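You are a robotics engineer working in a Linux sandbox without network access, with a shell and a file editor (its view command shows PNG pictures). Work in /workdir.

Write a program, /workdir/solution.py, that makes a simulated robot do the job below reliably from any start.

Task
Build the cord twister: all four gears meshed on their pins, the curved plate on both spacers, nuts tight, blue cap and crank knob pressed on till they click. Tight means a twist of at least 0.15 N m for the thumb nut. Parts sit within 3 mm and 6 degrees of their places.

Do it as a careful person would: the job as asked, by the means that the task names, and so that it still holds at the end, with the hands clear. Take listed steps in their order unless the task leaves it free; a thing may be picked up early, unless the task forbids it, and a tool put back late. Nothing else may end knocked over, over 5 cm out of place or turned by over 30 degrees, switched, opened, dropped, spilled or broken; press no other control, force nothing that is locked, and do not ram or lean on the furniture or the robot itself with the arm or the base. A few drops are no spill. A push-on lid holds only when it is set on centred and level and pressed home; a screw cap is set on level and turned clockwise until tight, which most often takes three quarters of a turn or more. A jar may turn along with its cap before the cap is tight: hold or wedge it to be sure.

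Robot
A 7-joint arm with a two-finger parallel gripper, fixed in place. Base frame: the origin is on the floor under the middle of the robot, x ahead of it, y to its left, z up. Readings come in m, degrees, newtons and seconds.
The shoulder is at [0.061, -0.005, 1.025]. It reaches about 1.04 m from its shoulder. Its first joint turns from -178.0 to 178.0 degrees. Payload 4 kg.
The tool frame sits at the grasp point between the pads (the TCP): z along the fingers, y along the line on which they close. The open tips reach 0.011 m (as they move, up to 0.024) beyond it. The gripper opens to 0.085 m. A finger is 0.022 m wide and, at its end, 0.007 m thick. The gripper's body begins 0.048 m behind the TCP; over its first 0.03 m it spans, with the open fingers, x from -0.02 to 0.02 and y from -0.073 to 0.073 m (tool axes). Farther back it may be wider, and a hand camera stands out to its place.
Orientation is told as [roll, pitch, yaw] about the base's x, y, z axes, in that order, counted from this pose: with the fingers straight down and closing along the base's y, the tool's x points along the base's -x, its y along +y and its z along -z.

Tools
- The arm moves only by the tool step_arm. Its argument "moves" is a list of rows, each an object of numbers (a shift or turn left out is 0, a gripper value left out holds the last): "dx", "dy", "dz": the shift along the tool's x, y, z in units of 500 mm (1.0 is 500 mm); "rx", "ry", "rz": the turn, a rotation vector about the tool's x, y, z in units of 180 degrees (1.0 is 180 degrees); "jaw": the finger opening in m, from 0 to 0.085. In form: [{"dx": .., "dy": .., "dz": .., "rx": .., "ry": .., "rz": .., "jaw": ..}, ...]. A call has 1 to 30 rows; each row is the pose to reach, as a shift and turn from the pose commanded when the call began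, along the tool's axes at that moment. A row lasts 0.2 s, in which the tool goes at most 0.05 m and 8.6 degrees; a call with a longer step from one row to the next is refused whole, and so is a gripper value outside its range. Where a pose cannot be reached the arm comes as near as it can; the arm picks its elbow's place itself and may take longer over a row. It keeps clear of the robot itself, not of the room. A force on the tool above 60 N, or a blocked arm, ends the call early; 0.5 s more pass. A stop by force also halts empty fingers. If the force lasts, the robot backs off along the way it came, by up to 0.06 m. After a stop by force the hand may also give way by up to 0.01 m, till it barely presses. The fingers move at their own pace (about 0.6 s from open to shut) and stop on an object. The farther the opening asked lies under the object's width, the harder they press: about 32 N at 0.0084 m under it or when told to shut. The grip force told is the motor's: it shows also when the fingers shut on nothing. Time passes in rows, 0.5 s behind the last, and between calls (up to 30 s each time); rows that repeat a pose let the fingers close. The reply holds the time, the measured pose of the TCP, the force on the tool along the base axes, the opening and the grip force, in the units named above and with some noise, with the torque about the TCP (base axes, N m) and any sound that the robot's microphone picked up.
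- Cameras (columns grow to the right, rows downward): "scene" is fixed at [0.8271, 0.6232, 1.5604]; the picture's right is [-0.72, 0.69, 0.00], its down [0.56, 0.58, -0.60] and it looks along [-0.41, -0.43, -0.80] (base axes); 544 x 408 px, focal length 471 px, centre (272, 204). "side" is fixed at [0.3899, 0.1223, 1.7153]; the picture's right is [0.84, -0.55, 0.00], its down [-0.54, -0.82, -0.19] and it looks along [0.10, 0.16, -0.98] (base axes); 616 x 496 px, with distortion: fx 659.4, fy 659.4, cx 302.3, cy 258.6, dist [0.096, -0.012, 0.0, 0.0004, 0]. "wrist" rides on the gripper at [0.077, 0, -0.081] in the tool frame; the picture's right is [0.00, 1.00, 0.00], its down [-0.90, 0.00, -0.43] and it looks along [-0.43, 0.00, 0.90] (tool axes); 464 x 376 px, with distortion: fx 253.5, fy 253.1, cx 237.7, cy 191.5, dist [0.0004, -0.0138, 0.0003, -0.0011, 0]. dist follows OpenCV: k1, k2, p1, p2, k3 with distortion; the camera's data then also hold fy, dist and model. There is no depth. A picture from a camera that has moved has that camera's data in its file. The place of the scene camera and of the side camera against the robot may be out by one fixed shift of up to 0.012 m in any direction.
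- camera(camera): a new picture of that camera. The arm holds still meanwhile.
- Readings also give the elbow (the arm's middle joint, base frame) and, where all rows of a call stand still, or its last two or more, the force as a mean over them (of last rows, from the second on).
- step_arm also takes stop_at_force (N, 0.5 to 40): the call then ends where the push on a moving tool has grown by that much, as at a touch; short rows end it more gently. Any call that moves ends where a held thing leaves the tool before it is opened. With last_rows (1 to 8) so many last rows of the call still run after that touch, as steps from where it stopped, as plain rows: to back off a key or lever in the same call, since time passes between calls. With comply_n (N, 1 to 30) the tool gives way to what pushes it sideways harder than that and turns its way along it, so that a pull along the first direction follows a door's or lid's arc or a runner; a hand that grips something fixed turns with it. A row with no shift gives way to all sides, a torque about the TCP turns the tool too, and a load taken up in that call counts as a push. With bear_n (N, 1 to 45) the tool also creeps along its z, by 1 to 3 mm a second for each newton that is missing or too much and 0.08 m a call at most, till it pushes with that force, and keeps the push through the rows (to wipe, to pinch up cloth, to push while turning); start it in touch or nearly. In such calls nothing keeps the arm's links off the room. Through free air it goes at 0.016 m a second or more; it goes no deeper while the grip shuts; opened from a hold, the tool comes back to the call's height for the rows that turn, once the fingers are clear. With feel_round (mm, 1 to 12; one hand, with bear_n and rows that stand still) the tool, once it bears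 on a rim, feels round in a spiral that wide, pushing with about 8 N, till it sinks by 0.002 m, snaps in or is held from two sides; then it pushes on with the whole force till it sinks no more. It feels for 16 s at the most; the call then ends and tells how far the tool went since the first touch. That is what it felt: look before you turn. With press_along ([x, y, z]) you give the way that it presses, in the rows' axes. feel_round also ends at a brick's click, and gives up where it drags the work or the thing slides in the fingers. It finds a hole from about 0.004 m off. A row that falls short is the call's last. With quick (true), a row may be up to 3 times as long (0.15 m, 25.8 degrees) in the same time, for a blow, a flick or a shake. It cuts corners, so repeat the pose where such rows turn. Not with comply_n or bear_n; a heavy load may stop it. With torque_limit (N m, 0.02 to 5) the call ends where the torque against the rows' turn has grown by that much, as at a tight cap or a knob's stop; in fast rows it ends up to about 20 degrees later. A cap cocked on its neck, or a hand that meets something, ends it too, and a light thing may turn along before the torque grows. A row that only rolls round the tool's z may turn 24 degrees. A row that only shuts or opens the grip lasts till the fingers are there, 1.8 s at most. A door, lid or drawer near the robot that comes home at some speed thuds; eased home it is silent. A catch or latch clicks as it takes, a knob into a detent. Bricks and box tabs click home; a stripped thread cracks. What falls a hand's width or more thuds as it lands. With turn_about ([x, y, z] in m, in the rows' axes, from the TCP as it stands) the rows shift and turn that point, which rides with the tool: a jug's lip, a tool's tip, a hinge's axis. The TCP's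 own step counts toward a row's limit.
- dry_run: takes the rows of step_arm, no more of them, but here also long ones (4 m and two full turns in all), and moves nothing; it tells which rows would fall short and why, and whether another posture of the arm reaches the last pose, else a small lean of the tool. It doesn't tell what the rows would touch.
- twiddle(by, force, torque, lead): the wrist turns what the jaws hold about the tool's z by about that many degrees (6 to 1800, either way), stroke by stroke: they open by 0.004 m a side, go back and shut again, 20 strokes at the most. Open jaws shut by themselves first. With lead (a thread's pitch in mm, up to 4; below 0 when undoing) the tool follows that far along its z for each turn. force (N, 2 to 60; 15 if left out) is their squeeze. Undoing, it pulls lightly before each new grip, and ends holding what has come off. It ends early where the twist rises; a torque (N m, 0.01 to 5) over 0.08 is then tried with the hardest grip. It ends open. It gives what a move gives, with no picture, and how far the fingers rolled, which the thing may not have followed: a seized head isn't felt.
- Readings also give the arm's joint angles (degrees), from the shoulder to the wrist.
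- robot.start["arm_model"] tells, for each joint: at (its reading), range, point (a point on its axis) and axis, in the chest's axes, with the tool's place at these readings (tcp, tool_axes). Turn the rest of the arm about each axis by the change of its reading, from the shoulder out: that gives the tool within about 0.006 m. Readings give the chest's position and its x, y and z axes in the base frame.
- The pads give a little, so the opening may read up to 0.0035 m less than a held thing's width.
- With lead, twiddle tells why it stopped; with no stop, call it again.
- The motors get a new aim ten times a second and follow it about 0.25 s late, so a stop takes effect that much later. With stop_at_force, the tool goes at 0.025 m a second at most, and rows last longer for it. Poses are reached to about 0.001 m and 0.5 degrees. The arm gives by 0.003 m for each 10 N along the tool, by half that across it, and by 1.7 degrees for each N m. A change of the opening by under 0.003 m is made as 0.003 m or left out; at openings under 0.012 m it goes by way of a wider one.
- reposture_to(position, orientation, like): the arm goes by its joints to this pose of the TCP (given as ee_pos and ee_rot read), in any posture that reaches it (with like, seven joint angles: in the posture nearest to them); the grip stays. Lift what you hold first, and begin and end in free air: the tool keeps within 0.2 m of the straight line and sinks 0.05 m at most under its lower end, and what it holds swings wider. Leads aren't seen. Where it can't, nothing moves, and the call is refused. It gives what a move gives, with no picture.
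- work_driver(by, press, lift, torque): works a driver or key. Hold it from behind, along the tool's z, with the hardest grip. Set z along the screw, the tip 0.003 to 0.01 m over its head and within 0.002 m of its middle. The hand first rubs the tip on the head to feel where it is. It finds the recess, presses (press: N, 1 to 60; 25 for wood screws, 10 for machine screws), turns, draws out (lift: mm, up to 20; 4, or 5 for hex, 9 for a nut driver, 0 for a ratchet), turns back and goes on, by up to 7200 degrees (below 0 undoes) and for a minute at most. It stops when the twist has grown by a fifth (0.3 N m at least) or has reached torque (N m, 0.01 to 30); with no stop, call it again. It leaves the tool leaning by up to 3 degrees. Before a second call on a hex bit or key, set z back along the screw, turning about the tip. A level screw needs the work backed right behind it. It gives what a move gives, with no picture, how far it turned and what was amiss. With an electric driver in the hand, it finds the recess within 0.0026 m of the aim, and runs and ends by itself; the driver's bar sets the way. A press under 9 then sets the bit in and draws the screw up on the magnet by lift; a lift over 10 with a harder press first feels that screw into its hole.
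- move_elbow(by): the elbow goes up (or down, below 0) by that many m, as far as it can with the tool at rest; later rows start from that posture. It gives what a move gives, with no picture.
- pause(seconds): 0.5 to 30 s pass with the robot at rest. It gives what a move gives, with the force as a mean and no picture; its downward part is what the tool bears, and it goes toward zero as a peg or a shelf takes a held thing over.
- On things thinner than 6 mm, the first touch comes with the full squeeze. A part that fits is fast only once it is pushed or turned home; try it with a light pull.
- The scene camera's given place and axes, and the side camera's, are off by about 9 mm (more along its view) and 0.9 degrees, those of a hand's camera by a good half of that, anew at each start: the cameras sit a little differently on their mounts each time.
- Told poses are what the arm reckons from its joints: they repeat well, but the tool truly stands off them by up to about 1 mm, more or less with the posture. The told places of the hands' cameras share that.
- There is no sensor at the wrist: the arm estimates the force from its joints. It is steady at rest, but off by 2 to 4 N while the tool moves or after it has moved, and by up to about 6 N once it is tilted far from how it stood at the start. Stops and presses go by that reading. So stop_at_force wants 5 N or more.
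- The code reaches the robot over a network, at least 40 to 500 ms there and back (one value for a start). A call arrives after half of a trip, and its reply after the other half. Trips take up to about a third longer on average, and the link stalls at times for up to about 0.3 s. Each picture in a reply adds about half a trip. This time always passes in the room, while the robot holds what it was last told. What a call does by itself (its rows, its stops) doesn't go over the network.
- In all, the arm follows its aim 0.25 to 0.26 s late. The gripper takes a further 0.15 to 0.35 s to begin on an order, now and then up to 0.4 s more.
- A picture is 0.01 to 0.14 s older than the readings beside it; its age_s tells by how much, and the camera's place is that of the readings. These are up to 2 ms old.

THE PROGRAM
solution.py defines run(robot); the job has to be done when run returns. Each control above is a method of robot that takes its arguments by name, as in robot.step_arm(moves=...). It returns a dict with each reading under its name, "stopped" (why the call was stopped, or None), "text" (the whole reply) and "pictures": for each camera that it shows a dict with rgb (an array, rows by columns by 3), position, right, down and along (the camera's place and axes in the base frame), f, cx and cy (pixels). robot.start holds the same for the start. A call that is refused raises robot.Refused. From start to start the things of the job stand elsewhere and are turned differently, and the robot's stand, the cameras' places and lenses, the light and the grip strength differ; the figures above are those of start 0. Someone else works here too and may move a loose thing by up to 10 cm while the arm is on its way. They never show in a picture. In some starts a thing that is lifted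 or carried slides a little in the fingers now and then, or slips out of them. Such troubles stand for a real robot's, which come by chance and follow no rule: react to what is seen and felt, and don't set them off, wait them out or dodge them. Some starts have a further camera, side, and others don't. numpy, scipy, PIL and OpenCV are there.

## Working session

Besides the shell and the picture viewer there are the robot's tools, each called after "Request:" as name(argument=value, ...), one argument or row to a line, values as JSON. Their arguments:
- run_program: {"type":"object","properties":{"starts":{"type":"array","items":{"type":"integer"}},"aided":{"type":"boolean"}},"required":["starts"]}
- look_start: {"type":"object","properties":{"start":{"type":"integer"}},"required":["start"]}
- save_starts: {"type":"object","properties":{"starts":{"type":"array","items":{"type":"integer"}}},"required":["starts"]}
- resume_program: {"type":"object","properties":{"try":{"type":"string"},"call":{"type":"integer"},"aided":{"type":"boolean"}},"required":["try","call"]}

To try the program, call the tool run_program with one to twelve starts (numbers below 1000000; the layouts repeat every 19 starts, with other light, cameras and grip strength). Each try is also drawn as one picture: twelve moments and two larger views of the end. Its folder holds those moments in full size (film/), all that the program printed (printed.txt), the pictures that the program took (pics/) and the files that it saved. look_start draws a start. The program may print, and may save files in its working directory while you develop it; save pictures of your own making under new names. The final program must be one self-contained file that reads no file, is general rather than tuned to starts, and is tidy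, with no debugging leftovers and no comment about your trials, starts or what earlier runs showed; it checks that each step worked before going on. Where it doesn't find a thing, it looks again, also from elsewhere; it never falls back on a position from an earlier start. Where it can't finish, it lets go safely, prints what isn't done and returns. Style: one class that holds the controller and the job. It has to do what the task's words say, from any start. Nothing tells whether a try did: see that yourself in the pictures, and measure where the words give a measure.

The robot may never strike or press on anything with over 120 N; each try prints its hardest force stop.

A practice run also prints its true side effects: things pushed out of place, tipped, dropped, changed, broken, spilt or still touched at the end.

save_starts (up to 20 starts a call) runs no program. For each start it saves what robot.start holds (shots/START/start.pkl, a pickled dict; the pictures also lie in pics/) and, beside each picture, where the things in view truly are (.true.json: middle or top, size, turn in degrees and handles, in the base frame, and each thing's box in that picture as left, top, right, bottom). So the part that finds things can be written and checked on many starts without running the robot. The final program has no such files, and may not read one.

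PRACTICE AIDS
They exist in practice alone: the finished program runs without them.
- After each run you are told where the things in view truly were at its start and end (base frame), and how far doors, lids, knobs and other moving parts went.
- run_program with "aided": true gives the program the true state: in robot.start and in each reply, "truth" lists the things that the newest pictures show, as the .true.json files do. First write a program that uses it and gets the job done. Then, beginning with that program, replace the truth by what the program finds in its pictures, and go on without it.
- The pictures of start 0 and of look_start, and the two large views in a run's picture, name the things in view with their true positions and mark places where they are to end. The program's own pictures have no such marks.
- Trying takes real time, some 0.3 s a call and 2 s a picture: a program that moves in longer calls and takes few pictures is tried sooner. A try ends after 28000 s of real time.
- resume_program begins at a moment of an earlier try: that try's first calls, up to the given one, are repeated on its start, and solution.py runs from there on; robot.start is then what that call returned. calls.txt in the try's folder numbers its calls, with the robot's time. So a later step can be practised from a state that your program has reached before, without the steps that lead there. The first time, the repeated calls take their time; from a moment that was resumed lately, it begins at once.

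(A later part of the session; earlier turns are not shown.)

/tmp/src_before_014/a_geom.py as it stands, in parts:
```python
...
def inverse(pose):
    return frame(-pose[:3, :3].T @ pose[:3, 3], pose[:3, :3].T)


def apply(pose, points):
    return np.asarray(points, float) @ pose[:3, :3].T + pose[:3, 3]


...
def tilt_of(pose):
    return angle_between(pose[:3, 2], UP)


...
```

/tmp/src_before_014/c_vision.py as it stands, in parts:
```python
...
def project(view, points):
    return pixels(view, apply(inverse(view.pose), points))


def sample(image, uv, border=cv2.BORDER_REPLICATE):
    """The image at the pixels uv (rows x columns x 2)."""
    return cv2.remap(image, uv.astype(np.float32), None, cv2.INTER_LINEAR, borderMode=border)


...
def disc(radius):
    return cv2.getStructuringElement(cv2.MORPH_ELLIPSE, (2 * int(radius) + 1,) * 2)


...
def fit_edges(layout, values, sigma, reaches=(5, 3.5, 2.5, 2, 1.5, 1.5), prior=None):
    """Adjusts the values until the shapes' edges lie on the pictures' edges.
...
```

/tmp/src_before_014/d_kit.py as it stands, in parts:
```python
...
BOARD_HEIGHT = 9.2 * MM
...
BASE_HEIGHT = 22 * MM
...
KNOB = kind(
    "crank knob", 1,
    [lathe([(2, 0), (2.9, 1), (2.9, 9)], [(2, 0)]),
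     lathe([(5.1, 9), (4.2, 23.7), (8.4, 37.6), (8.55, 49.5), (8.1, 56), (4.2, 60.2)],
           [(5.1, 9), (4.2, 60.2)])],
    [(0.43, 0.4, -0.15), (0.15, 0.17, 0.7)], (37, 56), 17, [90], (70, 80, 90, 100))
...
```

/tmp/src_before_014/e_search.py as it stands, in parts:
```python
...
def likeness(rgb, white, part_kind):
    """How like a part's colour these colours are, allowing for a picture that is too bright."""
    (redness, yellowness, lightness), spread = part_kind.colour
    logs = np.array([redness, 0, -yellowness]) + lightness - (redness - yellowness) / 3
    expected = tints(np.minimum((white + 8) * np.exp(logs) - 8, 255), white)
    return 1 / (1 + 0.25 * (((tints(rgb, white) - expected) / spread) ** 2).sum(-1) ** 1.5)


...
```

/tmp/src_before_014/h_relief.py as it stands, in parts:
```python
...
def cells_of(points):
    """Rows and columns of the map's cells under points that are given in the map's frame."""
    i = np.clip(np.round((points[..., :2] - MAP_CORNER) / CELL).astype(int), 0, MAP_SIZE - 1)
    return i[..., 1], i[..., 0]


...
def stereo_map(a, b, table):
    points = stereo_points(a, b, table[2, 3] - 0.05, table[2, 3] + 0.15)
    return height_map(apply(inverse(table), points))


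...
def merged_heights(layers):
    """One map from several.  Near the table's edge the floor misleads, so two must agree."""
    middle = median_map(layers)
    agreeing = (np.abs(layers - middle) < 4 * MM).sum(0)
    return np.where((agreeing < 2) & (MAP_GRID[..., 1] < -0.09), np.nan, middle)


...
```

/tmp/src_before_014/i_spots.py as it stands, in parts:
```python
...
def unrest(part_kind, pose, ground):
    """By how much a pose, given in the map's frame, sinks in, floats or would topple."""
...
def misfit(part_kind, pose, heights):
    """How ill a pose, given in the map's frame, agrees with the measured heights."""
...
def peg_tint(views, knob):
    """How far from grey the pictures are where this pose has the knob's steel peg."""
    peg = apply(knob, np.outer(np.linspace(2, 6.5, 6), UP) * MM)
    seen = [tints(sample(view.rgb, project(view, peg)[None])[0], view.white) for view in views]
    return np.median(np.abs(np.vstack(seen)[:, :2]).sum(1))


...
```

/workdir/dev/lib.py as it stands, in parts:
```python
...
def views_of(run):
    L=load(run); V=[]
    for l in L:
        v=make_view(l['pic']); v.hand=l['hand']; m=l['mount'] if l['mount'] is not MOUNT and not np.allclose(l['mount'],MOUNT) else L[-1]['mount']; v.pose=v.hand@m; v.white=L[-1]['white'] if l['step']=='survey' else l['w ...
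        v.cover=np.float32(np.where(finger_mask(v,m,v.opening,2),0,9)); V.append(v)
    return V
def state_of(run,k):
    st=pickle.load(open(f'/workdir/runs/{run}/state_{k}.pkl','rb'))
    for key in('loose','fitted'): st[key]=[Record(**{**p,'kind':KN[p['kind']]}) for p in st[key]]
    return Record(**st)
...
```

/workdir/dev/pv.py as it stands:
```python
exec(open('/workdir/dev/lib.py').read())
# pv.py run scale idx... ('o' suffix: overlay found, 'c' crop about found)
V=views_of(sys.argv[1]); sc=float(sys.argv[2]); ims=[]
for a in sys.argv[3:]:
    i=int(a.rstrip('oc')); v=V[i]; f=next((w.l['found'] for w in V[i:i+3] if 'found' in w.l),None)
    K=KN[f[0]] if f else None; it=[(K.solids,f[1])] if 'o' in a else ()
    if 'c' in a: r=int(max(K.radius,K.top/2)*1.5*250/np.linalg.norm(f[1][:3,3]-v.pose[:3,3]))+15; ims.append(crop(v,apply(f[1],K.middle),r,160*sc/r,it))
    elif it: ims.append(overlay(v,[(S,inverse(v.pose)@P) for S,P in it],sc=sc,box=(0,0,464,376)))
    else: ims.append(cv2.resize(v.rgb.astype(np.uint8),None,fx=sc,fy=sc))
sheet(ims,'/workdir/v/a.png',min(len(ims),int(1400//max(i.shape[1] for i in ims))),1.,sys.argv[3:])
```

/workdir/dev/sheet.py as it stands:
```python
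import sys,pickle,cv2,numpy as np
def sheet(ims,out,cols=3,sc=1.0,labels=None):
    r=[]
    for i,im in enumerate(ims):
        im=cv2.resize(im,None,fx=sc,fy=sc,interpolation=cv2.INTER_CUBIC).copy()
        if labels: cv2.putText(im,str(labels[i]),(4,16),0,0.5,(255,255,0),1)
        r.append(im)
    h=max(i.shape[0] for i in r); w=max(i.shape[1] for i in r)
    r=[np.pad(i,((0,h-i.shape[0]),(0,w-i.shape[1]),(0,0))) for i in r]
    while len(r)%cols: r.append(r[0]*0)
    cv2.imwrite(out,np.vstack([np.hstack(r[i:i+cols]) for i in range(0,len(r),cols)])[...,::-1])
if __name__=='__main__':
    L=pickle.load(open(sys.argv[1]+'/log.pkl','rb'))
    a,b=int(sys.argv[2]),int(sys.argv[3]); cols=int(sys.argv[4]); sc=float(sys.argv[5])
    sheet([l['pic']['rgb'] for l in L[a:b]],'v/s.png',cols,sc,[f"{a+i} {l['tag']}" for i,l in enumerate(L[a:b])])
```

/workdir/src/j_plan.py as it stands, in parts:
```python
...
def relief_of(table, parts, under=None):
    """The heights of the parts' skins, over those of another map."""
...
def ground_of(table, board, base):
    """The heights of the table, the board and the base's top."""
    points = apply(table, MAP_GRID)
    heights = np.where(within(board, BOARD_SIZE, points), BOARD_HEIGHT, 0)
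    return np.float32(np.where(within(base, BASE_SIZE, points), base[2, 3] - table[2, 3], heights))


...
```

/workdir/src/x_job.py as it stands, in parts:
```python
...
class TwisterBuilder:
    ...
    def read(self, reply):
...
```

```bash
cd /workdir && export OMP_NUM_THREADS=1; for r in 015_start141 015_start152; do echo == $r; grep -v '^c[0-9]* t[0-9]*    \.' runs/$r/log.txt | cut -c1-260 | head -30; done; grep -h LOCATE runs/015_start{8,122,160,0,114,133}/log.txt; cat src/e_search.py src/i_spots.py
```

```text
== 015_start141
c38 t57 CAL True [-2.2  3.2 -1.8] [ 0.2  0.6 -0.5] [489.3 418.6 781. ]
c38 t57 STOCK acer:70/84@601,466 acer:61/86@388,394 gear:61/77@247,607 late:58/77@628,311 gear:66/59@762,257 gear:61/58@367,504  cap:60/57@442,330  nut:48/61@334,419 gear:53/54@547,236 knob:34/68@430,620  nut:40/60@607,178 gear:62/19@334,613
c44 t86 LOCATE p20 crank knob 0.56 merit 1.03 
c44 t86 DRAG 1.74 lean 15 [ 0. 25.  0.]
c60 t118 LOCATE p24 crank knob 0.57 merit 2.00 
c60 t118 PLAN 3.35 -29/105 > -29/86 gap 6.00 stage t90 w17
c68 t134 PICK p26 0.62 moved [-0.3  1.6 -0. ]  w 16.7 miss [ 0.3 -0.   0.1] [-0.   0.2 -0.1]
c72 t139 HOLD p27 0.55 slid 0.47  [ 0.1  0.  -0. ] [0.1 0.3 0.3] 
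c84 t155 LOCATE p29 crank knob 0.49 merit 2.00 
c84 t155 #### RECOVER 2
c111 t185 REFIT True [61. 59. 65.] [-0.2 -0.2  0. ] yaw 0.0 phase 0.0
c111 t185 STOCK acer:70/91@388,394 acer:75/81@601,465 late:66/79@628,311 gear:56/73@247,607 gear:69/56@762,256  nut:59/66@607,178 gear:63/61@367,504 gear:64/55@547,236  cap:58/60@442,330  nut:50/61@334,419 gear:73/15@723,427 knob:42/44@394,592 gear:58/15@328,6
c118 t215 LOCATE p45 crank knob 0.49 merit 0.86 
c118 t215 #### RECOVER 2
c145 t246 REFIT True [64. 60. 64.] [-0.1  0.2 -0. ] yaw 0.1 phase 0.0
c145 t246 STOCK acer:67/88@389,394 acer:74/80@601,466 late:65/78@628,311 gear:56/72@247,607 gear:69/55@762,257  nut:59/65@607,178 gear:61/61@367,504 gear:62/57@547,236  cap:58/58@442,330  nut:45/64@334,419 knob:41/43@394,592 gear:68/16@723,428 gear:58/13@325,6
== 015_start152
c38 t47 CAL True [-2.4  3.1  4.9] [ 0.8 -0.3  0.4] [525.  382.8 781.2]
c38 t47 STOCK acer:75/83@416,482  cap:71/84@295,455 late:64/87@664,275 acer:74/76@660,399 gear:73/73@738,174  nut:76/66@352,382  nut:64/78@560,203 gear:64/74@614,303 knob:53/83@501,552 gear:63/66@478,265 gear:44/78@443,600  nut:24/42@381,558 acer:35/20@592,317
c44 t73 LOCATE p20 crank knob 0.67 merit 1.37 
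c44 t73 #### RECOVER 2
c71 t103 REFIT True [64. 62. 61.] [-0.1  0.1 -0.1] yaw -0.1 phase 0.0
c71 t103 STOCK  cap:75/84@295,454 acer:76/83@416,482 late:70/86@664,275 acer:75/78@660,399  nut:70/81@560,203 gear:69/76@613,303 gear:71/74@479,265 knob:58/86@501,552  nut:73/70@352,382 gear:76/64@738,174 gear:40/74@443,600 acer:43/29@609,373 acer:50/10@613,33
c77 t130 LOCATE p36 crank knob 0.68 merit 1.45 
c77 t130 #### RECOVER 2
c104 t159 REFIT True [64. 62. 60.] [-0.1 -0.1 -0. ] yaw 0.0 phase 0.0
c104 t159 STOCK acer:77/82@416,482 late:71/86@664,275  cap:78/79@295,455  nut:70/80@560,203 acer:73/70@660,398 gear:69/73@479,265 gear:67/74@613,303  nut:73/68@352,383 gear:74/65@738,174 knob:54/79@502,553 gear:37/70@442,600 acer:37/31@614,323  nut:24/35@381,5
c110 t186 LOCATE p52 crank knob 0.66 merit 1.34 
c110 t186 #### RECOVER 2
c137 t216 REFIT True [65. 62. 59.] [ 0. -0.  0.] yaw -0.0 phase 0.0
c137 t216 STOCK acer:76/84@416,482  cap:75/84@295,455 late:69/86@664,275 acer:72/78@660,399  nut:70/79@560,203 gear:72/72@479,265 gear:68/74@613,303 knob:55/86@501,552  nut:72/68@352,383 gear:72/63@738,174 gear:40/72@443,601 acer:49/18@631,372  nut:24/37@382,5
c143 t242 LOCATE p68 crank knob 0.62 merit 1.42 
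c143 t242 #### RECOVER 2
c170 t272 REFIT True [64. 64. 60.] [ 0.   0.1 -0.2] yaw 0.1 phase 0.0
c170 t272 STOCK  cap:77/89@295,455 acer:77/82@416,482 late:69/84@664,275  nut:72/81@560,203 acer:73/78@660,399 gear:67/77@613,303 gear:77/65@738,174 knob:57/83@501,552  nut:73/66@352,383 gear:69/66@478,265 gear:42/75@443,600 acer:37/28@610,373 acer:49/13@602,3
c44 t77 LOCATE p20 crank knob 0.69 merit 1.24 
c60 t103 LOCATE p24 crank knob 0.59 merit 2.00 
c84 t136 LOCATE p29 crank knob 0.54 merit 2.00 
c45 t83 LOCATE p20 crank knob 0.77 merit 1.34 
c61 t112 LOCATE p24 crank knob 0.81 merit 2.00 
c85 t145 LOCATE p29 crank knob 0.73 merit 2.00 
c44 t92 LOCATE p20 crank knob 0.71 merit 1.41 
c60 t124 LOCATE p24 crank knob 0.60 merit 2.00 
c84 t164 LOCATE p29 crank knob 0.55 merit 2.00 
c44 t78 LOCATE p20 crank knob 0.77 merit 1.32 
c67 t111 LOCATE p25 crank knob 0.75 merit 2.00 
c45 t72 LOCATE p20 crank knob 0.60 merit 1.23 
c68 t102 LOCATE p25 crank knob 0.67 merit 2.00 
c44 t80 LOCATE p20 crank knob 0.57 merit 1.30 
c67 t112 LOCATE p25 crank knob 0.57 merit 2.00 

# ---------------------------------------------------------------- finding a part's pose

def tints(rgb, white):
    """Redness, yellowness and lightness of colours, as logarithms against the grey felt."""
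    r, g, b = np.moveaxis(np.log((rgb + 8) / (white + 8)), -1, 0)
    return np.stack([r - g, g - b, (r + g + b) / 3], -1).astype(np.float32)


def likeness(rgb, white, part_kind):
    """How like a part's colour these colours are, allowing for a picture that is too bright."""
    (redness, yellowness, lightness), spread = part_kind.colour
    logs = np.array([redness, 0, -yellowness]) + lightness - (redness - yellowness) / 3
    expected = tints(np.minimum((white + 8) * np.exp(logs) - 8, 255), white)
    return 1 / (1 + 0.25 * (((tints(rgb, white) - expected) / spread) ** 2).sum(-1) ** 1.5)


def clue_maps(view, part_kind, middle, reach):
    """Round a pixel: how strong the edges are in eight directions, then the colour's likeness."""
    size = 2 * reach + 1
    patch = cv2.getRectSubPix(view.rgb, (size, size), tuple(map(float, middle)))
    patch = cv2.GaussianBlur(patch, (0, 0), 0.7)
    level = cv2.GaussianBlur(patch.mean(2), (0, 0), 3) + 40
    gx, gy = (cv2.Sobel(patch, -1, *d) / (4 * level[..., None]) for d in ((1, 0), (0, 1)))
    xx, xy, yy = (gx * gx).sum(2), (gx * gy).sum(2), (gy * gy).sum(2)
    maps = []
    for a in np.arange(8) * np.pi / 8:
        c, s = np.cos(a), np.sin(a)
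        across = c * c * xx + 2 * c * s * xy + s * s * yy
        maps.append(across / (across + 4 * (xx + yy - across) + 0.15 ** 2))
    maps.append(likeness(patch, view.white, part_kind))
    spots = np.stack(np.meshgrid(*[np.arange(size) - reach] * 2), -1) + middle
    return np.where(in_sight(view, spots), np.array(maps), 0.15).astype(np.float32)


def attitudes(part_kind):
    """Rotations that sample the ways in which a part may rest."""
    step = 10 if part_kind is KNOB else 20
    phases = {10: (0, 9, 18, 27), 24: (0, 5, 10)}.get(part_kind.teeth, [0])
    found = []
    for tilt in part_kind.tilts:
        count = max(1, int(round(360 * np.sin(np.radians(tilt)) / step)))
        count = max(count, 8) if 0 < tilt < 180 else count
        found += [turn(tilt * direction(a)) @ turn([0, 0, phase])
                  for a in np.arange(count) * 360 / count for phase in phases]
    return found


def resting(part_kind, spot, rotation):
    """The pose of a part that is turned so, with its middle over a spot on level ground."""
    lowest = (part_kind.skin @ rotation[2]).min()
    return frame(spot - rotation @ part_kind.middle * [1, 1, 0] - lowest * UP, rotation)


def search_poses(views, part_kind, poses, spread):
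    """Each pose, shifted by up to spread to where it best explains the pictures, after its
    score; the best come first."""
    steps = [np.linspace(-s, s, 2 * int(round(s / (1.2 * MM))) + 1) for s in spread]
    middle = np.mean([apply(pose, part_kind.middle) for pose in poses], 0)
    places = middle + np.stack(np.meshgrid(*steps), -1).reshape(-1, 3)
    size = np.linalg.norm(part_kind.skin - part_kind.middle, axis=1).max()
    looks = []
    for view in views:
        centre = np.round(project(view, middle))
        shifts = np.round(project(view, places) - centre).astype(int)
        slack = np.abs(shifts).max()
        extent = int(1.5 * size * view.focal[0] / apply(inverse(view.pose), middle)[2]) + 3
        maps = clue_maps(view, part_kind, centre, extent + slack)
        windows = np.lib.stride_tricks.sliding_window_view(maps, (2 * slack + 1,) * 2, (1, 2))
        looks.append((view, centre, shifts + slack, extent, windows))
    results = []
    for pose in poses:
        total = 0
        for view, centre, shifts, extent, windows in looks:
            local = inverse(view.pose) @ pose
            uv, normal = trace(view, local, visible_edges(part_kind.rough, inverse(local)[:3, 3]))
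            bins = np.round(np.arctan2(normal[:, 1], normal[:, 0]) * 8 / np.pi).astype(int) % 8
            core = pixels(view, apply(local, part_kind.core))
            for layer, spots, weight in ((bins, uv, 1.0), (8, core, 0.5)):
                x, y = np.clip(np.round(spots - centre).astype(int) + extent, 0, 2 * extent).T
                total = total + weight * windows[layer, y, x].mean(0)[shifts[:, 1], shifts[:, 0]]
        best = total.argmax()
        results.append((total[best] / len(views), shifted(pose, places[best] - middle)))
    return sorted(results, key=lambda result: -result[0])


FREE = (3, 3, 3, 8, 8, 10)
LEVEL = (3, 3, 1, 0.01, 0.01, 10)


def refine_pose(views, part_kind, pose, sigma, reaches=(3.5, 2.5, 2, 1.5, 1.5), solids=None,
                pivot=None):
    """Fits a part's pose to the edges.  Returns it with a score between 0 and about 1.
    sigma tells how far it may shift and turn in the pivot's frame."""
    pivot = frame(apply(pose, part_kind.middle)) if pivot is None else pivot
    solids = solids or part_kind.solids

    def pose_at(values):
        return nudged(pivot, values) @ inverse(pivot) @ pose

    def layout(values):
        return [(view, solids, inverse(view.pose) @ pose_at(values)) for view in views]

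    values, shares = fit_edges(layout, np.zeros(6), sigma, reaches)
    if np.isnan(shares).all():
        return pose, 0.0
    colour = []
    for view, _, local in layout(values):
        uv = pixels(view, apply(local, part_kind.core))
        uv = uv[in_sight(view, uv)]
        if len(uv):
            colour.append(likeness(sample(view.rgb, uv[None]), view.white, part_kind).mean())
    return pose_at(values), np.nanmean(shares) + 0.3 * (np.mean(colour or [0]) - 0.5)


def fit_part(views, part_kind, pose, sigma):
    """As refine_pose, but it also tries the turns that bring small details into place."""
    if part_kind is NUT:
        pose, _ = refine_pose(views, NUT, pose, sigma, (3.5, 2.5, 2), NUT.rough)
        return max((refine_pose(views, NUT, pose @ spin(a), sigma, (2, 1.5, 1.5))
                    for a in (0, 7.5, 15)), key=lambda fit: fit[1])
    pose, score = refine_pose(views, part_kind, pose, sigma)
    if part_kind is RED_GEAR:
        pose = max((pose @ spin(a) for a in range(0, 360, 15)),
                   key=lambda turned: crank_hole_shade(views, turned))
    return pose, score


def crank_hole_shade(views, gear):
    """How much darker than its rim the place is where this pose has the red gear's crank hole."""
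    shades = []
    for view in views:
        rings = [circle(r * MM, CRANK_HOLE[2] * MM, CRANK_HOLE[:2] * MM)[:, :3] for r in (1.5, 5.5)]
        inner, outer = (project(view, apply(gear, ring)) for ring in rings)
        if in_sight(view, outer).all():
            hole, rim = (sample(view.rgb, uv[None])[0, :, 0] + 10 for uv in (inner, outer))
            shades.append(np.log(np.percentile(rim, 30) / hole.mean()))
    return np.mean(shades or [0])


# ---------------------------------------------------------------- where parts may be

def footprint(part_kind, rotation):
    """Filters for the mean within a part's outline, and for that in a ring round it."""
    points = (part_kind.skin - part_kind.middle) @ rotation.T
    reach = int(np.abs(points[:, :2]).max() / CELL) + 9
    x, y = np.round(points[:, :2] / CELL).astype(int).T + reach
    filled = np.zeros((2 * reach + 1,) * 2, np.uint8)
    filled[y, x] = 1
    inner = cv2.erode(filled, disc(1))
    ring = cv2.dilate(filled, disc(7)) - cv2.dilate(filled, disc(2))
    return np.float32(inner / inner.sum()), np.float32(ring / ring.sum())


def likely_spots(part_kind, alike, rise, doubt, count):
    """Where this kind of part may be: (score, point in the map, rotation).  The maps tell the
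    colour's likeness, the rise over all that is known, and what to take off the score."""
    raised = 0.1 + 0.9 / (1 + np.exp((4 * MM - rise) / (1.5 * MM)))
    tallest = max(part_kind.top, 2 * part_kind.radius) if part_kind.width < 20 * MM else 32 * MM
    evidence = raised * (0.15 + 0.85 * np.nan_to_num(alike))
    evidence = np.float32(evidence * (rise < tallest + 8 * MM))
    if part_kind is KNOB:
        rotations = [turn([0, 0, yaw]) @ turn([0, 90, 0]) for yaw in range(0, 360, 15)]
    else:
        rotations = [turn([0, 0, yaw]) for yaw in range(0, 360, 4 if part_kind is PLATE else 360)]
    crowding = np.float32(0.7 * evidence + 0.3 * raised)
    scores = np.array([cv2.filter2D(evidence, -1, inner) - cv2.filter2D(crowding, -1, ring)
                       for inner, ring in (footprint(part_kind, r) for r in rotations)])
    best, score = scores.argmax(0), scores.max(0) - doubt
    spots = []
    for _ in range(count):
        at = np.unravel_index(score.argmax(), score.shape)
        spots.append((score[at], MAP_GRID[at], rotations[best[at]]))
        apart = 40 * MM if part_kind is KNOB else 1.6 * part_kind.radius
        score[np.linalg.norm(MAP_GRID - MAP_GRID[at], axis=2) < apart] = -1
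    return spots


def best_views(views, point, count=3):
    """The views that show a point clear of the fingers, and from nearest."""
    margin = np.array([direction(a) for a in range(0, 360, 90)]) * 15 * MM
    seeing = [view for view in views if in_sight(view, project(view, point + margin)).all()]
    return sorted(seeing, key=lambda view: np.linalg.norm(view.pose[:3, 3] - point))[:count]


def unrest(part_kind, pose, ground):
    """By how much a pose, given in the map's frame, sinks in, floats or would topple."""
    skin = apply(pose, part_kind.skin)
    under = np.array([ground[cells_of(skin + CELL * direction(a))] for a in range(0, 360, 90)])
    sunk, gaps = (under.min(0) - skin[:, 2]).max(), skin[:, 2] - under.max(0)
    if part_kind is PLATE:
        return max(sunk - 1.5 * MM, gaps.min() - 10 * MM, 0)
    touching = skin[gaps < max(gaps.min(), 0) + 1.2 * MM, :2]
    feet = cv2.convexHull(np.float32(touching / MM))
    over = -cv2.pointPolygonTest(feet, tuple(apply(pose, part_kind.middle)[:2] / MM), True) * MM
    return max(sunk - 1.5 * MM, gaps.min() - 1.5 * MM, 0) + np.clip(over - MM, 0, 5 * MM)


def settled(part_kind, pose):
    """The pose turned into the nearest way of resting on level ground, if one is near."""
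    axis = pose[:3, 2]
    tilt = min(part_kind.rests, key=lambda rest: abs(rest - tilt_of(pose)))
    if abs(tilt - tilt_of(pose)) > 18:
        return None
    wanted = turn(tilt * direction(heading(axis) + 90)) @ UP
    pivot = frame(apply(pose, part_kind.middle))
    return frame(pivot[:3, 3], swing(axis, wanted)) @ inverse(pivot) @ pose


def misfit(part_kind, pose, heights):
    """How ill a pose, given in the map's frame, agrees with the measured heights."""
    skin = apply(pose, part_kind.skin)
    rows, columns = cells_of(skin)
    measured = heights[rows.min():rows.max() + 1, columns.min():columns.max() + 1]
    top = np.zeros_like(measured)
    np.maximum.at(top, (rows - rows.min(), columns - columns.min()), np.float32(skin[:, 2]))
    inner = cv2.erode(np.uint8(top > 0), disc(1), borderValue=0) > 0
    errors = np.minimum(np.nan_to_num(np.abs(measured - top)[inner] / MM, nan=4), 8)
    return 0.04 * max(errors.mean() - 2.5, 0) if inner.any() else 0.0


def peg_tint(views, knob):
    """How far from grey the pictures are where this pose has the knob's steel peg."""
    peg = apply(knob, np.outer(np.linspace(2, 6.5, 6), UP) * MM)
    seen = [tints(sample(view.rgb, project(view, peg)[None])[0], view.white) for view in views]
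    return np.median(np.abs(np.vstack(seen)[:, :2]).sum(1))


def identify(views, part_kind, spot, rotation, site, slack):
    """The part that may rest round a spot of the map, with its pose and how well that fits.
    The site has the map's frame (table), its ground and its measured heights."""
    reach = np.linalg.norm(MAP_GRID - spot * [1, 1, 0], axis=2) < part_kind.radius + slack
    low, high = site.ground[reach].min(), site.ground[reach].max()
    high += 8 * MM if part_kind is PLATE else 0
    place = apply(site.table, [*spot[:2], (low + high) / 2])
    rotations = attitudes(part_kind)
    if part_kind is PLATE:
        rotations = [r @ turn([0, 0, heading(rotation[:, 0]) + a])
                     for r in rotations for a in (-3, 0, 3)]
    to_map = inverse(site.table)

    def unlikelihood(pose):
        return (misfit(part_kind, to_map @ pose, site.heights)
                + min(0.02 * unrest(part_kind, to_map @ pose, site.ground) / MM, 0.2))

    found = search_poses(views, part_kind, [resting(part_kind, place, r) for r in rotations],
                         (slack, slack, (high - low) / 2 + MM))
    starts = [pose for _, pose in found if tilt_of(pose) < 1][:1]
    apart = min(17, np.degrees(4 * MM / part_kind.radius))
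    for _, pose in sorted(found[:60], key=lambda f: 0.5 * unlikelihood(f[1]) - f[0]):
        if len(starts) < 6 and all(angle_between(pose[:3, 2], p[:3, 2]) > apart for p in starts):
            starts.append(pose)
    parts = []
    for start in starts:
        fits = [(*fit_part(views, part_kind, start, FREE), 0.0)]
        level = settled(part_kind, start if tilt_of(start) < 1 else fits[0][0])
        if level is not None:
            fits.append((*fit_part(views, part_kind, level, LEVEL), 0.04))
        for pose, score, credit in fits:
            score += credit - unlikelihood(pose)
            if part_kind is KNOB:
                score -= np.clip(0.7 * (peg_tint(views, pose) - 0.25), 0, 0.3)
            if part_kind is SPACER and tilt_of(pose) > 100:
                pose = pose @ SPACER_FLIP
            parts.append(Record(kind=part_kind, pose=pose, score=score))
    return max(parts, key=lambda part: part.score)


def overlap(a, b):
    """Whether two parts would take up the same room."""
    return any(inside(q.kind.bulk, apply(inverse(q.pose) @ p.pose, p.kind.core)).mean() > 0.08
               for p, q in ((a, b), (b, a)))
```

```bash
cd /workdir && export OMP_NUM_THREADS=1; python3 dev/pv.py 015_start141 1.4 29 29o 29c 29oc 20 20oc 9 ; cat src/c_vision.py | sed -n 1,120p
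```

```text
# ---------------------------------------------------------------- pictures

def make_view(picture):
    """A picture with its lens and its told place."""
    axes = np.c_[picture["right"], picture["down"], picture["along"]]
    told = frame(picture["position"], Rotation.from_matrix(axes).as_matrix())
    return Record(rgb=np.asarray(picture["rgb"], np.float32), told=told, pose=told, cover=None,
                  focal=np.array([picture["f"], picture.get("fy", picture["f"])]),
                  centre=np.array([picture["cx"], picture["cy"]]) - 0.5,
                  lens=np.array(picture.get("dist", np.zeros(5)), float))


def pixels(view, local):
    """Pixels of points that are given in the camera's frame."""
    depth = np.maximum(local[..., 2], 0.005)
    x, y = np.clip(local[..., 0] / depth, -1.6, 1.6), np.clip(local[..., 1] / depth, -1.6, 1.6)
    k1, k2, p1, p2, k3 = view.lens
    r2 = x * x + y * y
    gain = 1 + r2 * (k1 + r2 * (k2 + r2 * k3))
    u = x * gain + 2 * p1 * x * y + p2 * (r2 + 2 * x * x)
    v = y * gain + p1 * (r2 + 2 * y * y) + 2 * p2 * x * y
    return np.stack([u, v], -1) * view.focal + view.centre


def project(view, points):
    return pixels(view, apply(inverse(view.pose), points))


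def sample(image, uv, border=cv2.BORDER_REPLICATE):
    """The image at the pixels uv (rows x columns x 2)."""
    return cv2.remap(image, uv.astype(np.float32), None, cv2.INTER_LINEAR, borderMode=border)


def in_sight(view, uv, depth=1.0):
    """Which pixels lie in the picture with nothing known to be nearer than depth."""
    size = np.array(view.rgb.shape[1::-1])
    seen = ((uv > 2) & (uv < size - 3)).all(-1)
    if view.cover is not None:
        i = np.clip(np.round(uv).astype(int), 0, size - 1)
        seen &= view.cover[i[..., 1], i[..., 0]] > depth
    return seen


def disc(radius):
    return cv2.getStructuringElement(cv2.MORPH_ELLIPSE, (2 * int(radius) + 1,) * 2)


def covered(view, parts):
    """A copy of the view in which these parts hide what lies behind them."""
    depth = np.full(view.cover.shape, 9, np.float32)
    for part in parts:
        local = apply(inverse(view.pose) @ part.pose, part.kind.skin)
        uv = np.round(pixels(view, local)).astype(int)
        inner = ((uv >= 0) & (uv < depth.shape[::-1])).all(1)
        np.minimum.at(depth, (uv[inner, 1], uv[inner, 0]), local[inner, 2] + 3 * MM)
    return Record(**{**vars(view), "cover": np.minimum(view.cover, cv2.erode(depth, disc(3)))})


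def trace(view, local, edges):
    """Pixels and unit normals of edge points; local is the shape's pose seen from the camera."""
    points = apply(local, edges[:, :3])
    uv = pixels(view, points)
    along = pixels(view, points + 0.1 * MM * edges[:, 3:] @ local[:3, :3].T) - uv
    return uv, unit(along) @ [[0, 1], [-1, 0]]


def seek_edges(view, uv, normal, reach):
    """Offset along each normal of the best edge within reach, and that edge's contrast."""
    offsets = np.arange(-np.ceil(reach) - 1.5, np.ceil(reach) + 1.6, 0.5)
    spots = uv[:, None] + offsets[:, None] * normal[:, None]
    side = (normal @ [[0, 0.7], [-0.7, 0]])[:, None]
    colour = (sample(view.rgb, spots + side) + sample(view.rgb, spots - side)) / 2
    change = np.linalg.norm(colour[:, 4:] - colour[:, :-4], axis=2)
    offsets, mid = offsets[3:-3], change[:, 1:-1]
    contrast = mid / (colour.mean((1, 2))[:, None] + 40)
    peak = (mid >= change[:, :-2]) & (mid >= change[:, 2:])
    merit = peak * np.sqrt(contrast) * np.exp(-0.5 * (offsets / (0.7 * reach)) ** 2)
    rows, best = np.arange(len(uv)), merit.argmax(1)
    left, top, right = (change[rows, best + k] for k in range(3))
    fine = np.clip(0.25 * (right - left) / np.maximum(2 * top - left - right, 1e-6), -0.25, 0.25)
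    return offsets[best] + fine, contrast[rows, best] * peak[rows, best]


def fit_edges(layout, values, sigma, reaches=(5, 3.5, 2.5, 2, 1.5, 1.5), prior=None):
    """Adjusts the values until the shapes' edges lie on the pictures' edges.

    layout(values) lists (view, solids, pose of the solids seen from the camera).  sigma holds
    the values near the prior.  Returns the values and, for each entry, the share of edge
    points that found an edge.
    """
    values, sigma = np.array(values, float), np.asarray(sigma, float)
    prior = values.copy() if prior is None else np.asarray(prior, float)
    for reach in reaches:
        entries = layout(values)
        moved = [layout(values + 0.02 * row) for row in np.eye(len(values))]
        normal_matrix, gradient = np.diag(1 / sigma ** 2), (prior - values) / sigma ** 2
        shares = []
        for k, (view, solids, local) in enumerate(entries):
            edges = visible_edges(solids, inverse(local)[:3, 3])
            uv, normal = trace(view, local, edges)
            seen = in_sight(view, uv, apply(local, edges[:, :3])[:, 2])
            if seen.sum() < 8:
                shares.append(np.nan)
                continue
            edges, uv, normal = edges[seen], uv[seen], normal[seen]
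            offset, contrast = seek_edges(view, uv, normal, reach)
            slope = np.zeros((len(uv), len(values)))
            for j, other in enumerate(moved):
                if not np.array_equal(other[k][2], local):
                    step = pixels(view, apply(other[k][2], edges[:, :3])) - uv
                    slope[:, j] = (step * normal).sum(1) / 0.02
            trust = contrast ** 2 / (contrast ** 2 + 0.13 ** 2)
            weight = trust / (1 + (offset / (0.4 * reach)) ** 2)
            normal_matrix += slope.T @ (slope * weight[:, None])
            gradient += slope.T @ (weight * offset)
            shares.append(np.mean(trust * np.exp(-0.5 * (offset / 0.7) ** 2)))
        values += 1.3 * np.linalg.solve(normal_matrix, gradient)
    return values, np.array(shares)
```

View /workdir/v/a.png

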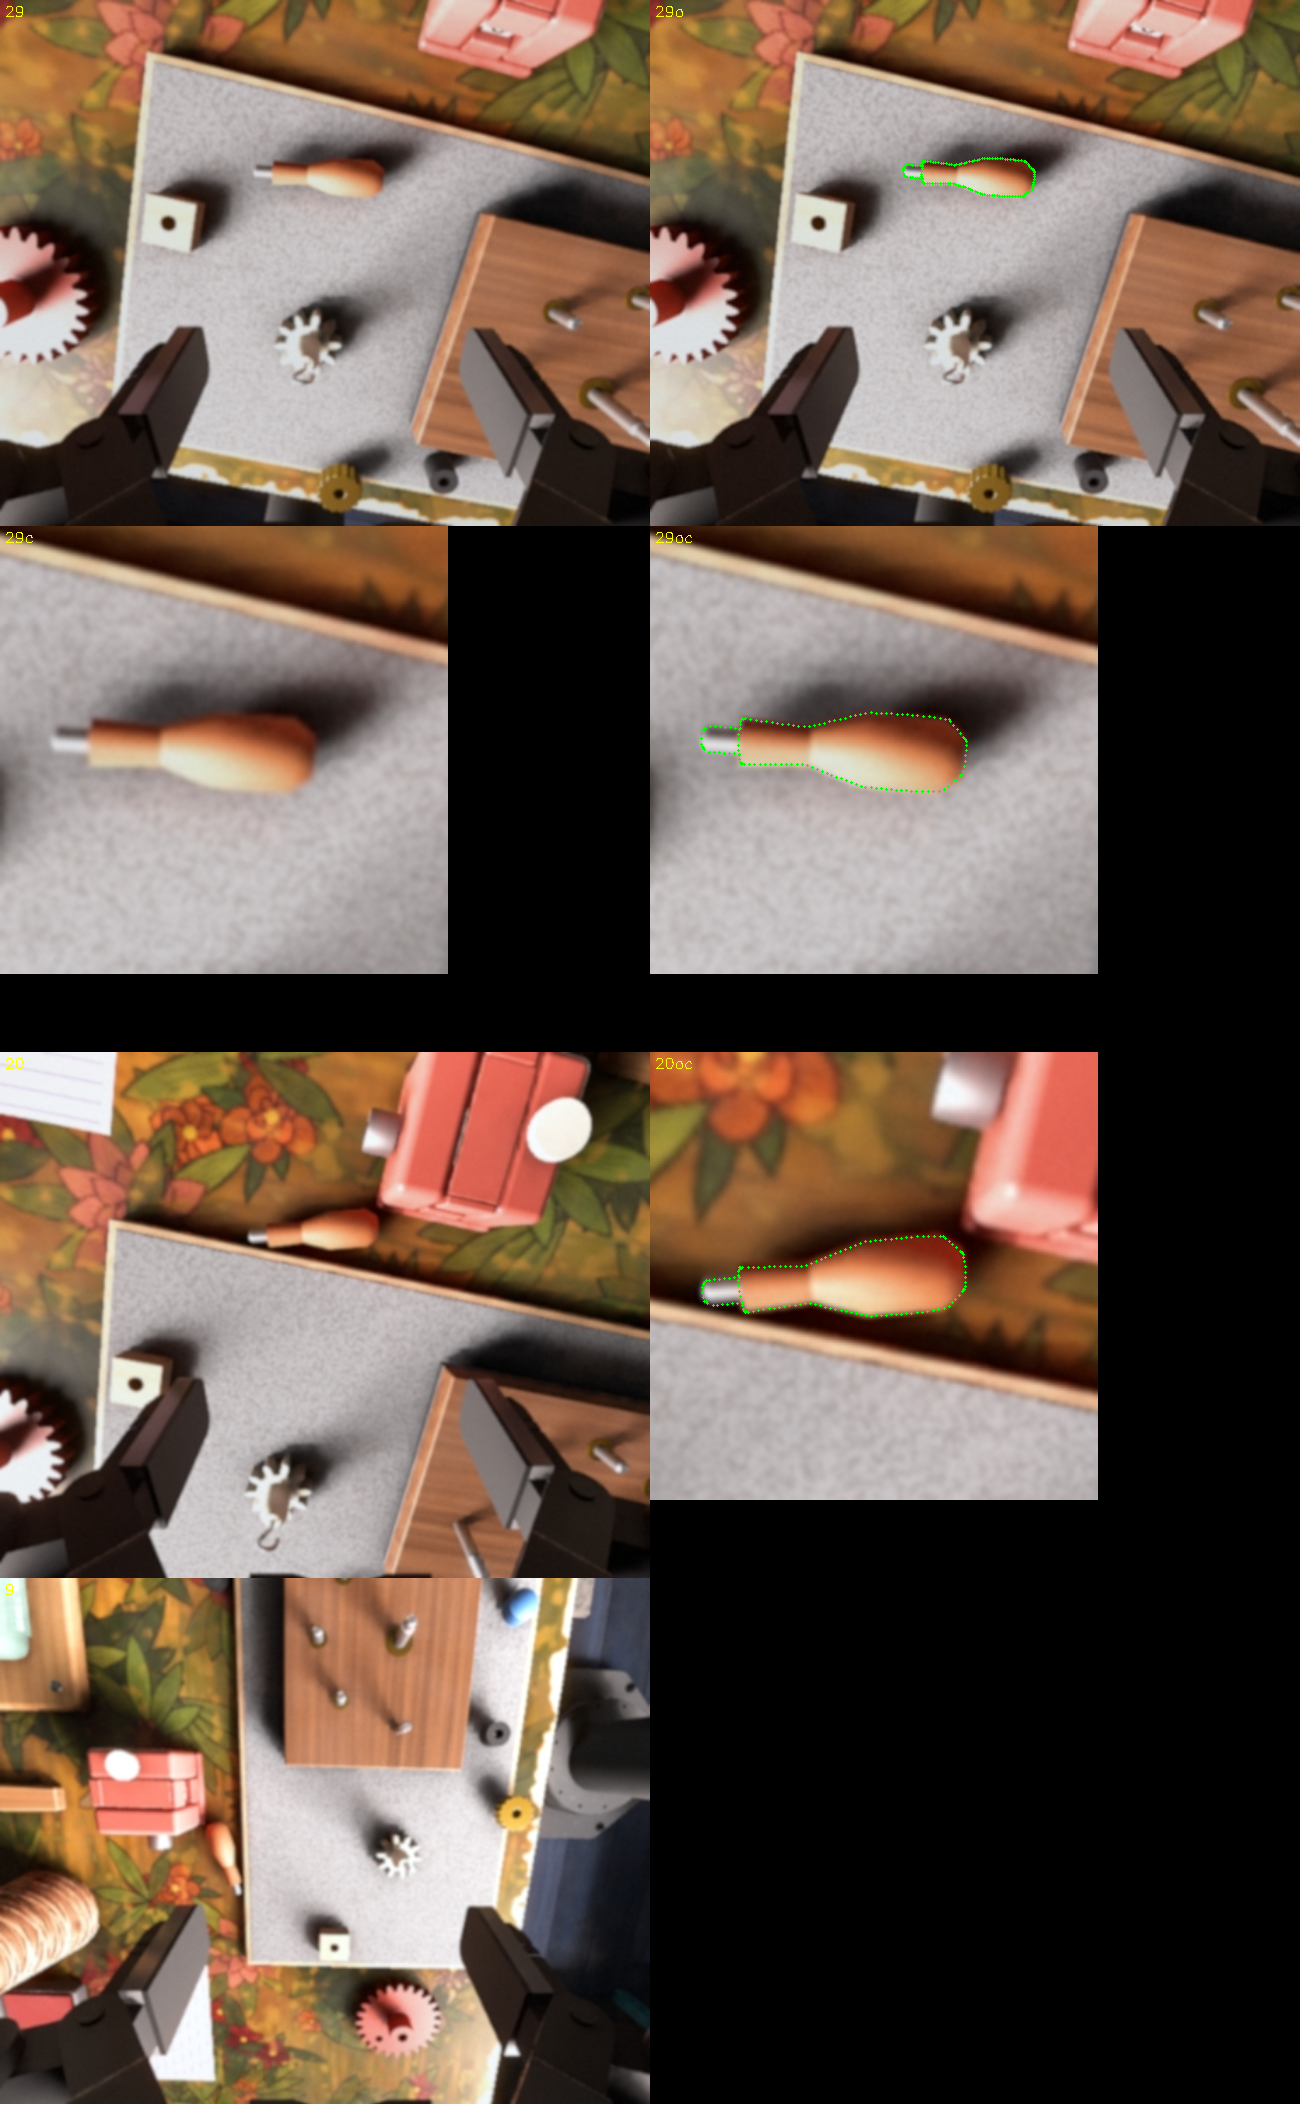

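```bash
cd /workdir && export OMP_NUM_THREADS=1; cat > dev/s1.py <<'EOF'
exec(open('/workdir/dev/lib.py').read())
import re
rows={}
for f in sorted(glob.glob('/workdir/runs/01[123]_start*/log.txt')):
    for l in open(f):
        m=re.search(r'LOCATE p(\d+) (.*) (-?[\d.]+) merit ([\d.]+) (?:err \[(.*)\])?',l)
        if m:
            e=np.linalg.norm([float(x) for x in m[5].split()]) if m[5] else 999
            rows.setdefault(m[2],[[],[]])[int(e>5)].append((float(m[3]),f.split('/')[-2][-3:],m[1]))
for k,(t,f) in rows.items(): print(k,len(t),'true low',[x[0] for x in sorted(t)[:8]],'| false',sorted(f)[::-1][:7])
# breakdown
for run,i in (('015_start141',29),('015_start141',20),('015_start8',29),('015_start160',29),('015_start133',25),('015_start122',29)):
    V=views_of(run)[i-1:i+2]; pose=V[2].l['found'][1]
    _,sh=fit_edges(lambda x:[(v,KNOB.solids,inverse(v.pose)@pose) for v in V],np.zeros(1),[1],(1.5,))
    col=[likeness(sample(v.rgb,project(v,apply(pose,KNOB.core))[None]),v.white,KNOB).mean() for v in V]
    # sharpness: ratio of fine to coarse gradient at strong edges
    g=V[1].rgb.mean(2); G=lambda s:np.hypot(*[cv2.Sobel(cv2.GaussianBlur(g,(0,0),s),-1,*d) for d in((1,0),(0,1))])
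    a,b=G(.5),G(2.); k=(b>np.percentile(b,97))&(a>=cv2.dilate(a,disc(1))*.9)
    print(run,i,'shares',sh,'col',np.array(col),'peg %.2f'%peg_tint(V,pose),'white',V[1].white,'sharp %.2f'%np.median(a[k]/b[k]))
EOF
python3 dev/s1.py
```

```text
big red gear 18 true low [0.22, 0.62, 0.67, 0.68, 0.73, 0.73, 0.74, 0.75] | false [(0.27, 'rt3', '20')]
white hook gear 49 true low [0.67, 0.69, 0.69, 0.7, 0.72, 0.73, 0.73, 0.73] | false [(0.31, '125', '44'), (0.1, 'rt5', '57')]
black spacer 38 true low [0.53, 0.79, 0.8, 0.81, 0.82, 0.82, 0.82, 0.84] | false [(0.51, '127', '86'), (0.51, '127', '81'), (0.47, '127', '65')]
curved plate 18 true low [0.56, 0.57, 0.7, 0.77, 0.79, 0.79, 0.81, 0.82] | false []
thumb nut 41 true low [0.56, 0.63, 0.67, 0.69, 0.69, 0.72, 0.75, 0.77] | false [(0.52, 'rt1', '158'), (0.51, 'rt1', '218'), (0.49, 'rt1', '202'), (0.49, 'rt1', '180'), (0.47, 'rt1', '183'), (0.47, 'rt1', '126'), (0.46, 'rt1', '104')]
blue hub cap 18 true low [0.64, 0.66, 0.78, 0.82, 0.86, 0.87, 0.87, 0.89] | false []
crank knob 62 true low [0.5, 0.5, 0.51, 0.51, 0.54, 0.58, 0.6, 0.62] | false [(0.63, 'rt5', '199'), (0.63, '122', '179'), (0.56, '123', '120'), (0.53, 'rt5', '238'), (0.52, '122', '215'), (0.51, 'rt5', '263'), (0.5, 'rt5', '304')]
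015_start141 29 shares [0.62 0.63 0.61] col [0.48 0.42 0.39] peg 0.03 white [205.32 198.16 198.59] sharp 1.78
015_start141 20 shares [0.61 0.62 0.59] col [0.57 0.51 0.37] peg 0.03 white [205.32 198.16 198.59] sharp 1.76
015_start8 29 shares [0.69 0.64 0.69] col [0.57 0.56 0.53] peg 0.05 white [169.44 167.44 173.57] sharp 2.16
015_start160 29 shares [0.57 0.58 0.6 ] col [0.61 0.53 0.53] peg 0.03 white [197.55 197.77 197.7 ] sharp 2.04
015_start133 25 shares [0.54 0.57 0.57] col [0.59 0.57 0.55] peg 0.05 white [195.77 184.45 175.68] sharp 1.74
015_start122 29 shares [0.76 0.77 0.76] col [0.8  0.75 0.71] peg 0.05 white [161.   163.05 171.76] sharp 2.49
```

```bash
cd /workdir && export OMP_NUM_THREADS=1; cat > dev/s2.py <<'EOF'
exec(open('/workdir/dev/lib.py').read())
ims=[]
for run,i in (('015_start141',29),('015_start141',20),('015_start8',29),('015_start160',29),('015_start133',25),('015_start122',29)):
    A=views_of(run); V=A[i-1:i+2]; pose=V[2].l['found'][1]
    st=state_of('012_start114' if int(run.split('start')[1])%19==0 else '012_start122',10); st.table[2,3]=V[1].l['base'][2,3]-BASE_HEIGHT-BOARD_HEIGHT
    L=[stereo_map(a,b,st.table) for a,b in zip(V,V[1:])]; P=inverse(st.table)@pose; g=ground_of(st.table,st.board,V[1].l['base'])
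    print(run,i,'unrest %.1f'%(1e3*unrest(KNOB,P,g)),'low %.1f'%(1e3*apply(P,KNOB.skin)[:,2].min()),'tilt %.1f'%tilt_of(P),'misfit',[round(misfit(KNOB,P,h),2) for h in L+[merged_heights(L),merged_heights(L+[g])]])
    r,c=cells_of(apply(P,KNOB.middle)); w=25
    for h in L+[merged_heights(L+[g]),relief_of(st.table,[Record(kind=KNOB,pose=pose)],g)]:
        im=cv2.applyColorMap(np.uint8(np.clip(np.nan_to_num(h)/0.035,0,1)*255),cv2.COLORMAP_TURBO)[...,::-1].copy(); im[np.isnan(h)]=255
        ims.append(cv2.resize(im[r-w//2-3:r+w//2+3,c-w:c+w][::-1],None,fx=5,fy=5,interpolation=0))
sheet(ims,'/workdir/v/a.png',4,1.,['']*len(ims))
EOF
python3 dev/s2.py
```

```text
015_start141 29 unrest 0.0 low 10.0 tilt 90.0 misfit [np.float32(0.14), np.float32(0.12), np.float32(0.13), np.float32(0.15)]
015_start141 20 unrest 0.0 low 1.1 tilt 90.0 misfit [np.float32(0.11), np.float32(0.05), np.float32(0.1), np.float32(0.13)]
015_start8 29 unrest 0.0 low 9.1 tilt 90.0 misfit [np.float32(0.19), 0.0, np.float32(0.1), np.float32(0.19)]
015_start160 29 unrest 0.0 low 9.4 tilt 90.0 misfit [np.float32(0.05), np.float32(0.08), np.float32(0.07), np.float32(0.1)]
015_start133 25 unrest 0.0 low 9.7 tilt 90.0 misfit [np.float32(0.05), np.float32(0.02), np.float32(0.03), np.float32(0.05)]
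015_start122 29 unrest 0.0 low 9.6 tilt 90.0 misfit [np.float32(0.12), np.float32(0.13), np.float32(0.13), np.float32(0.15)]
```

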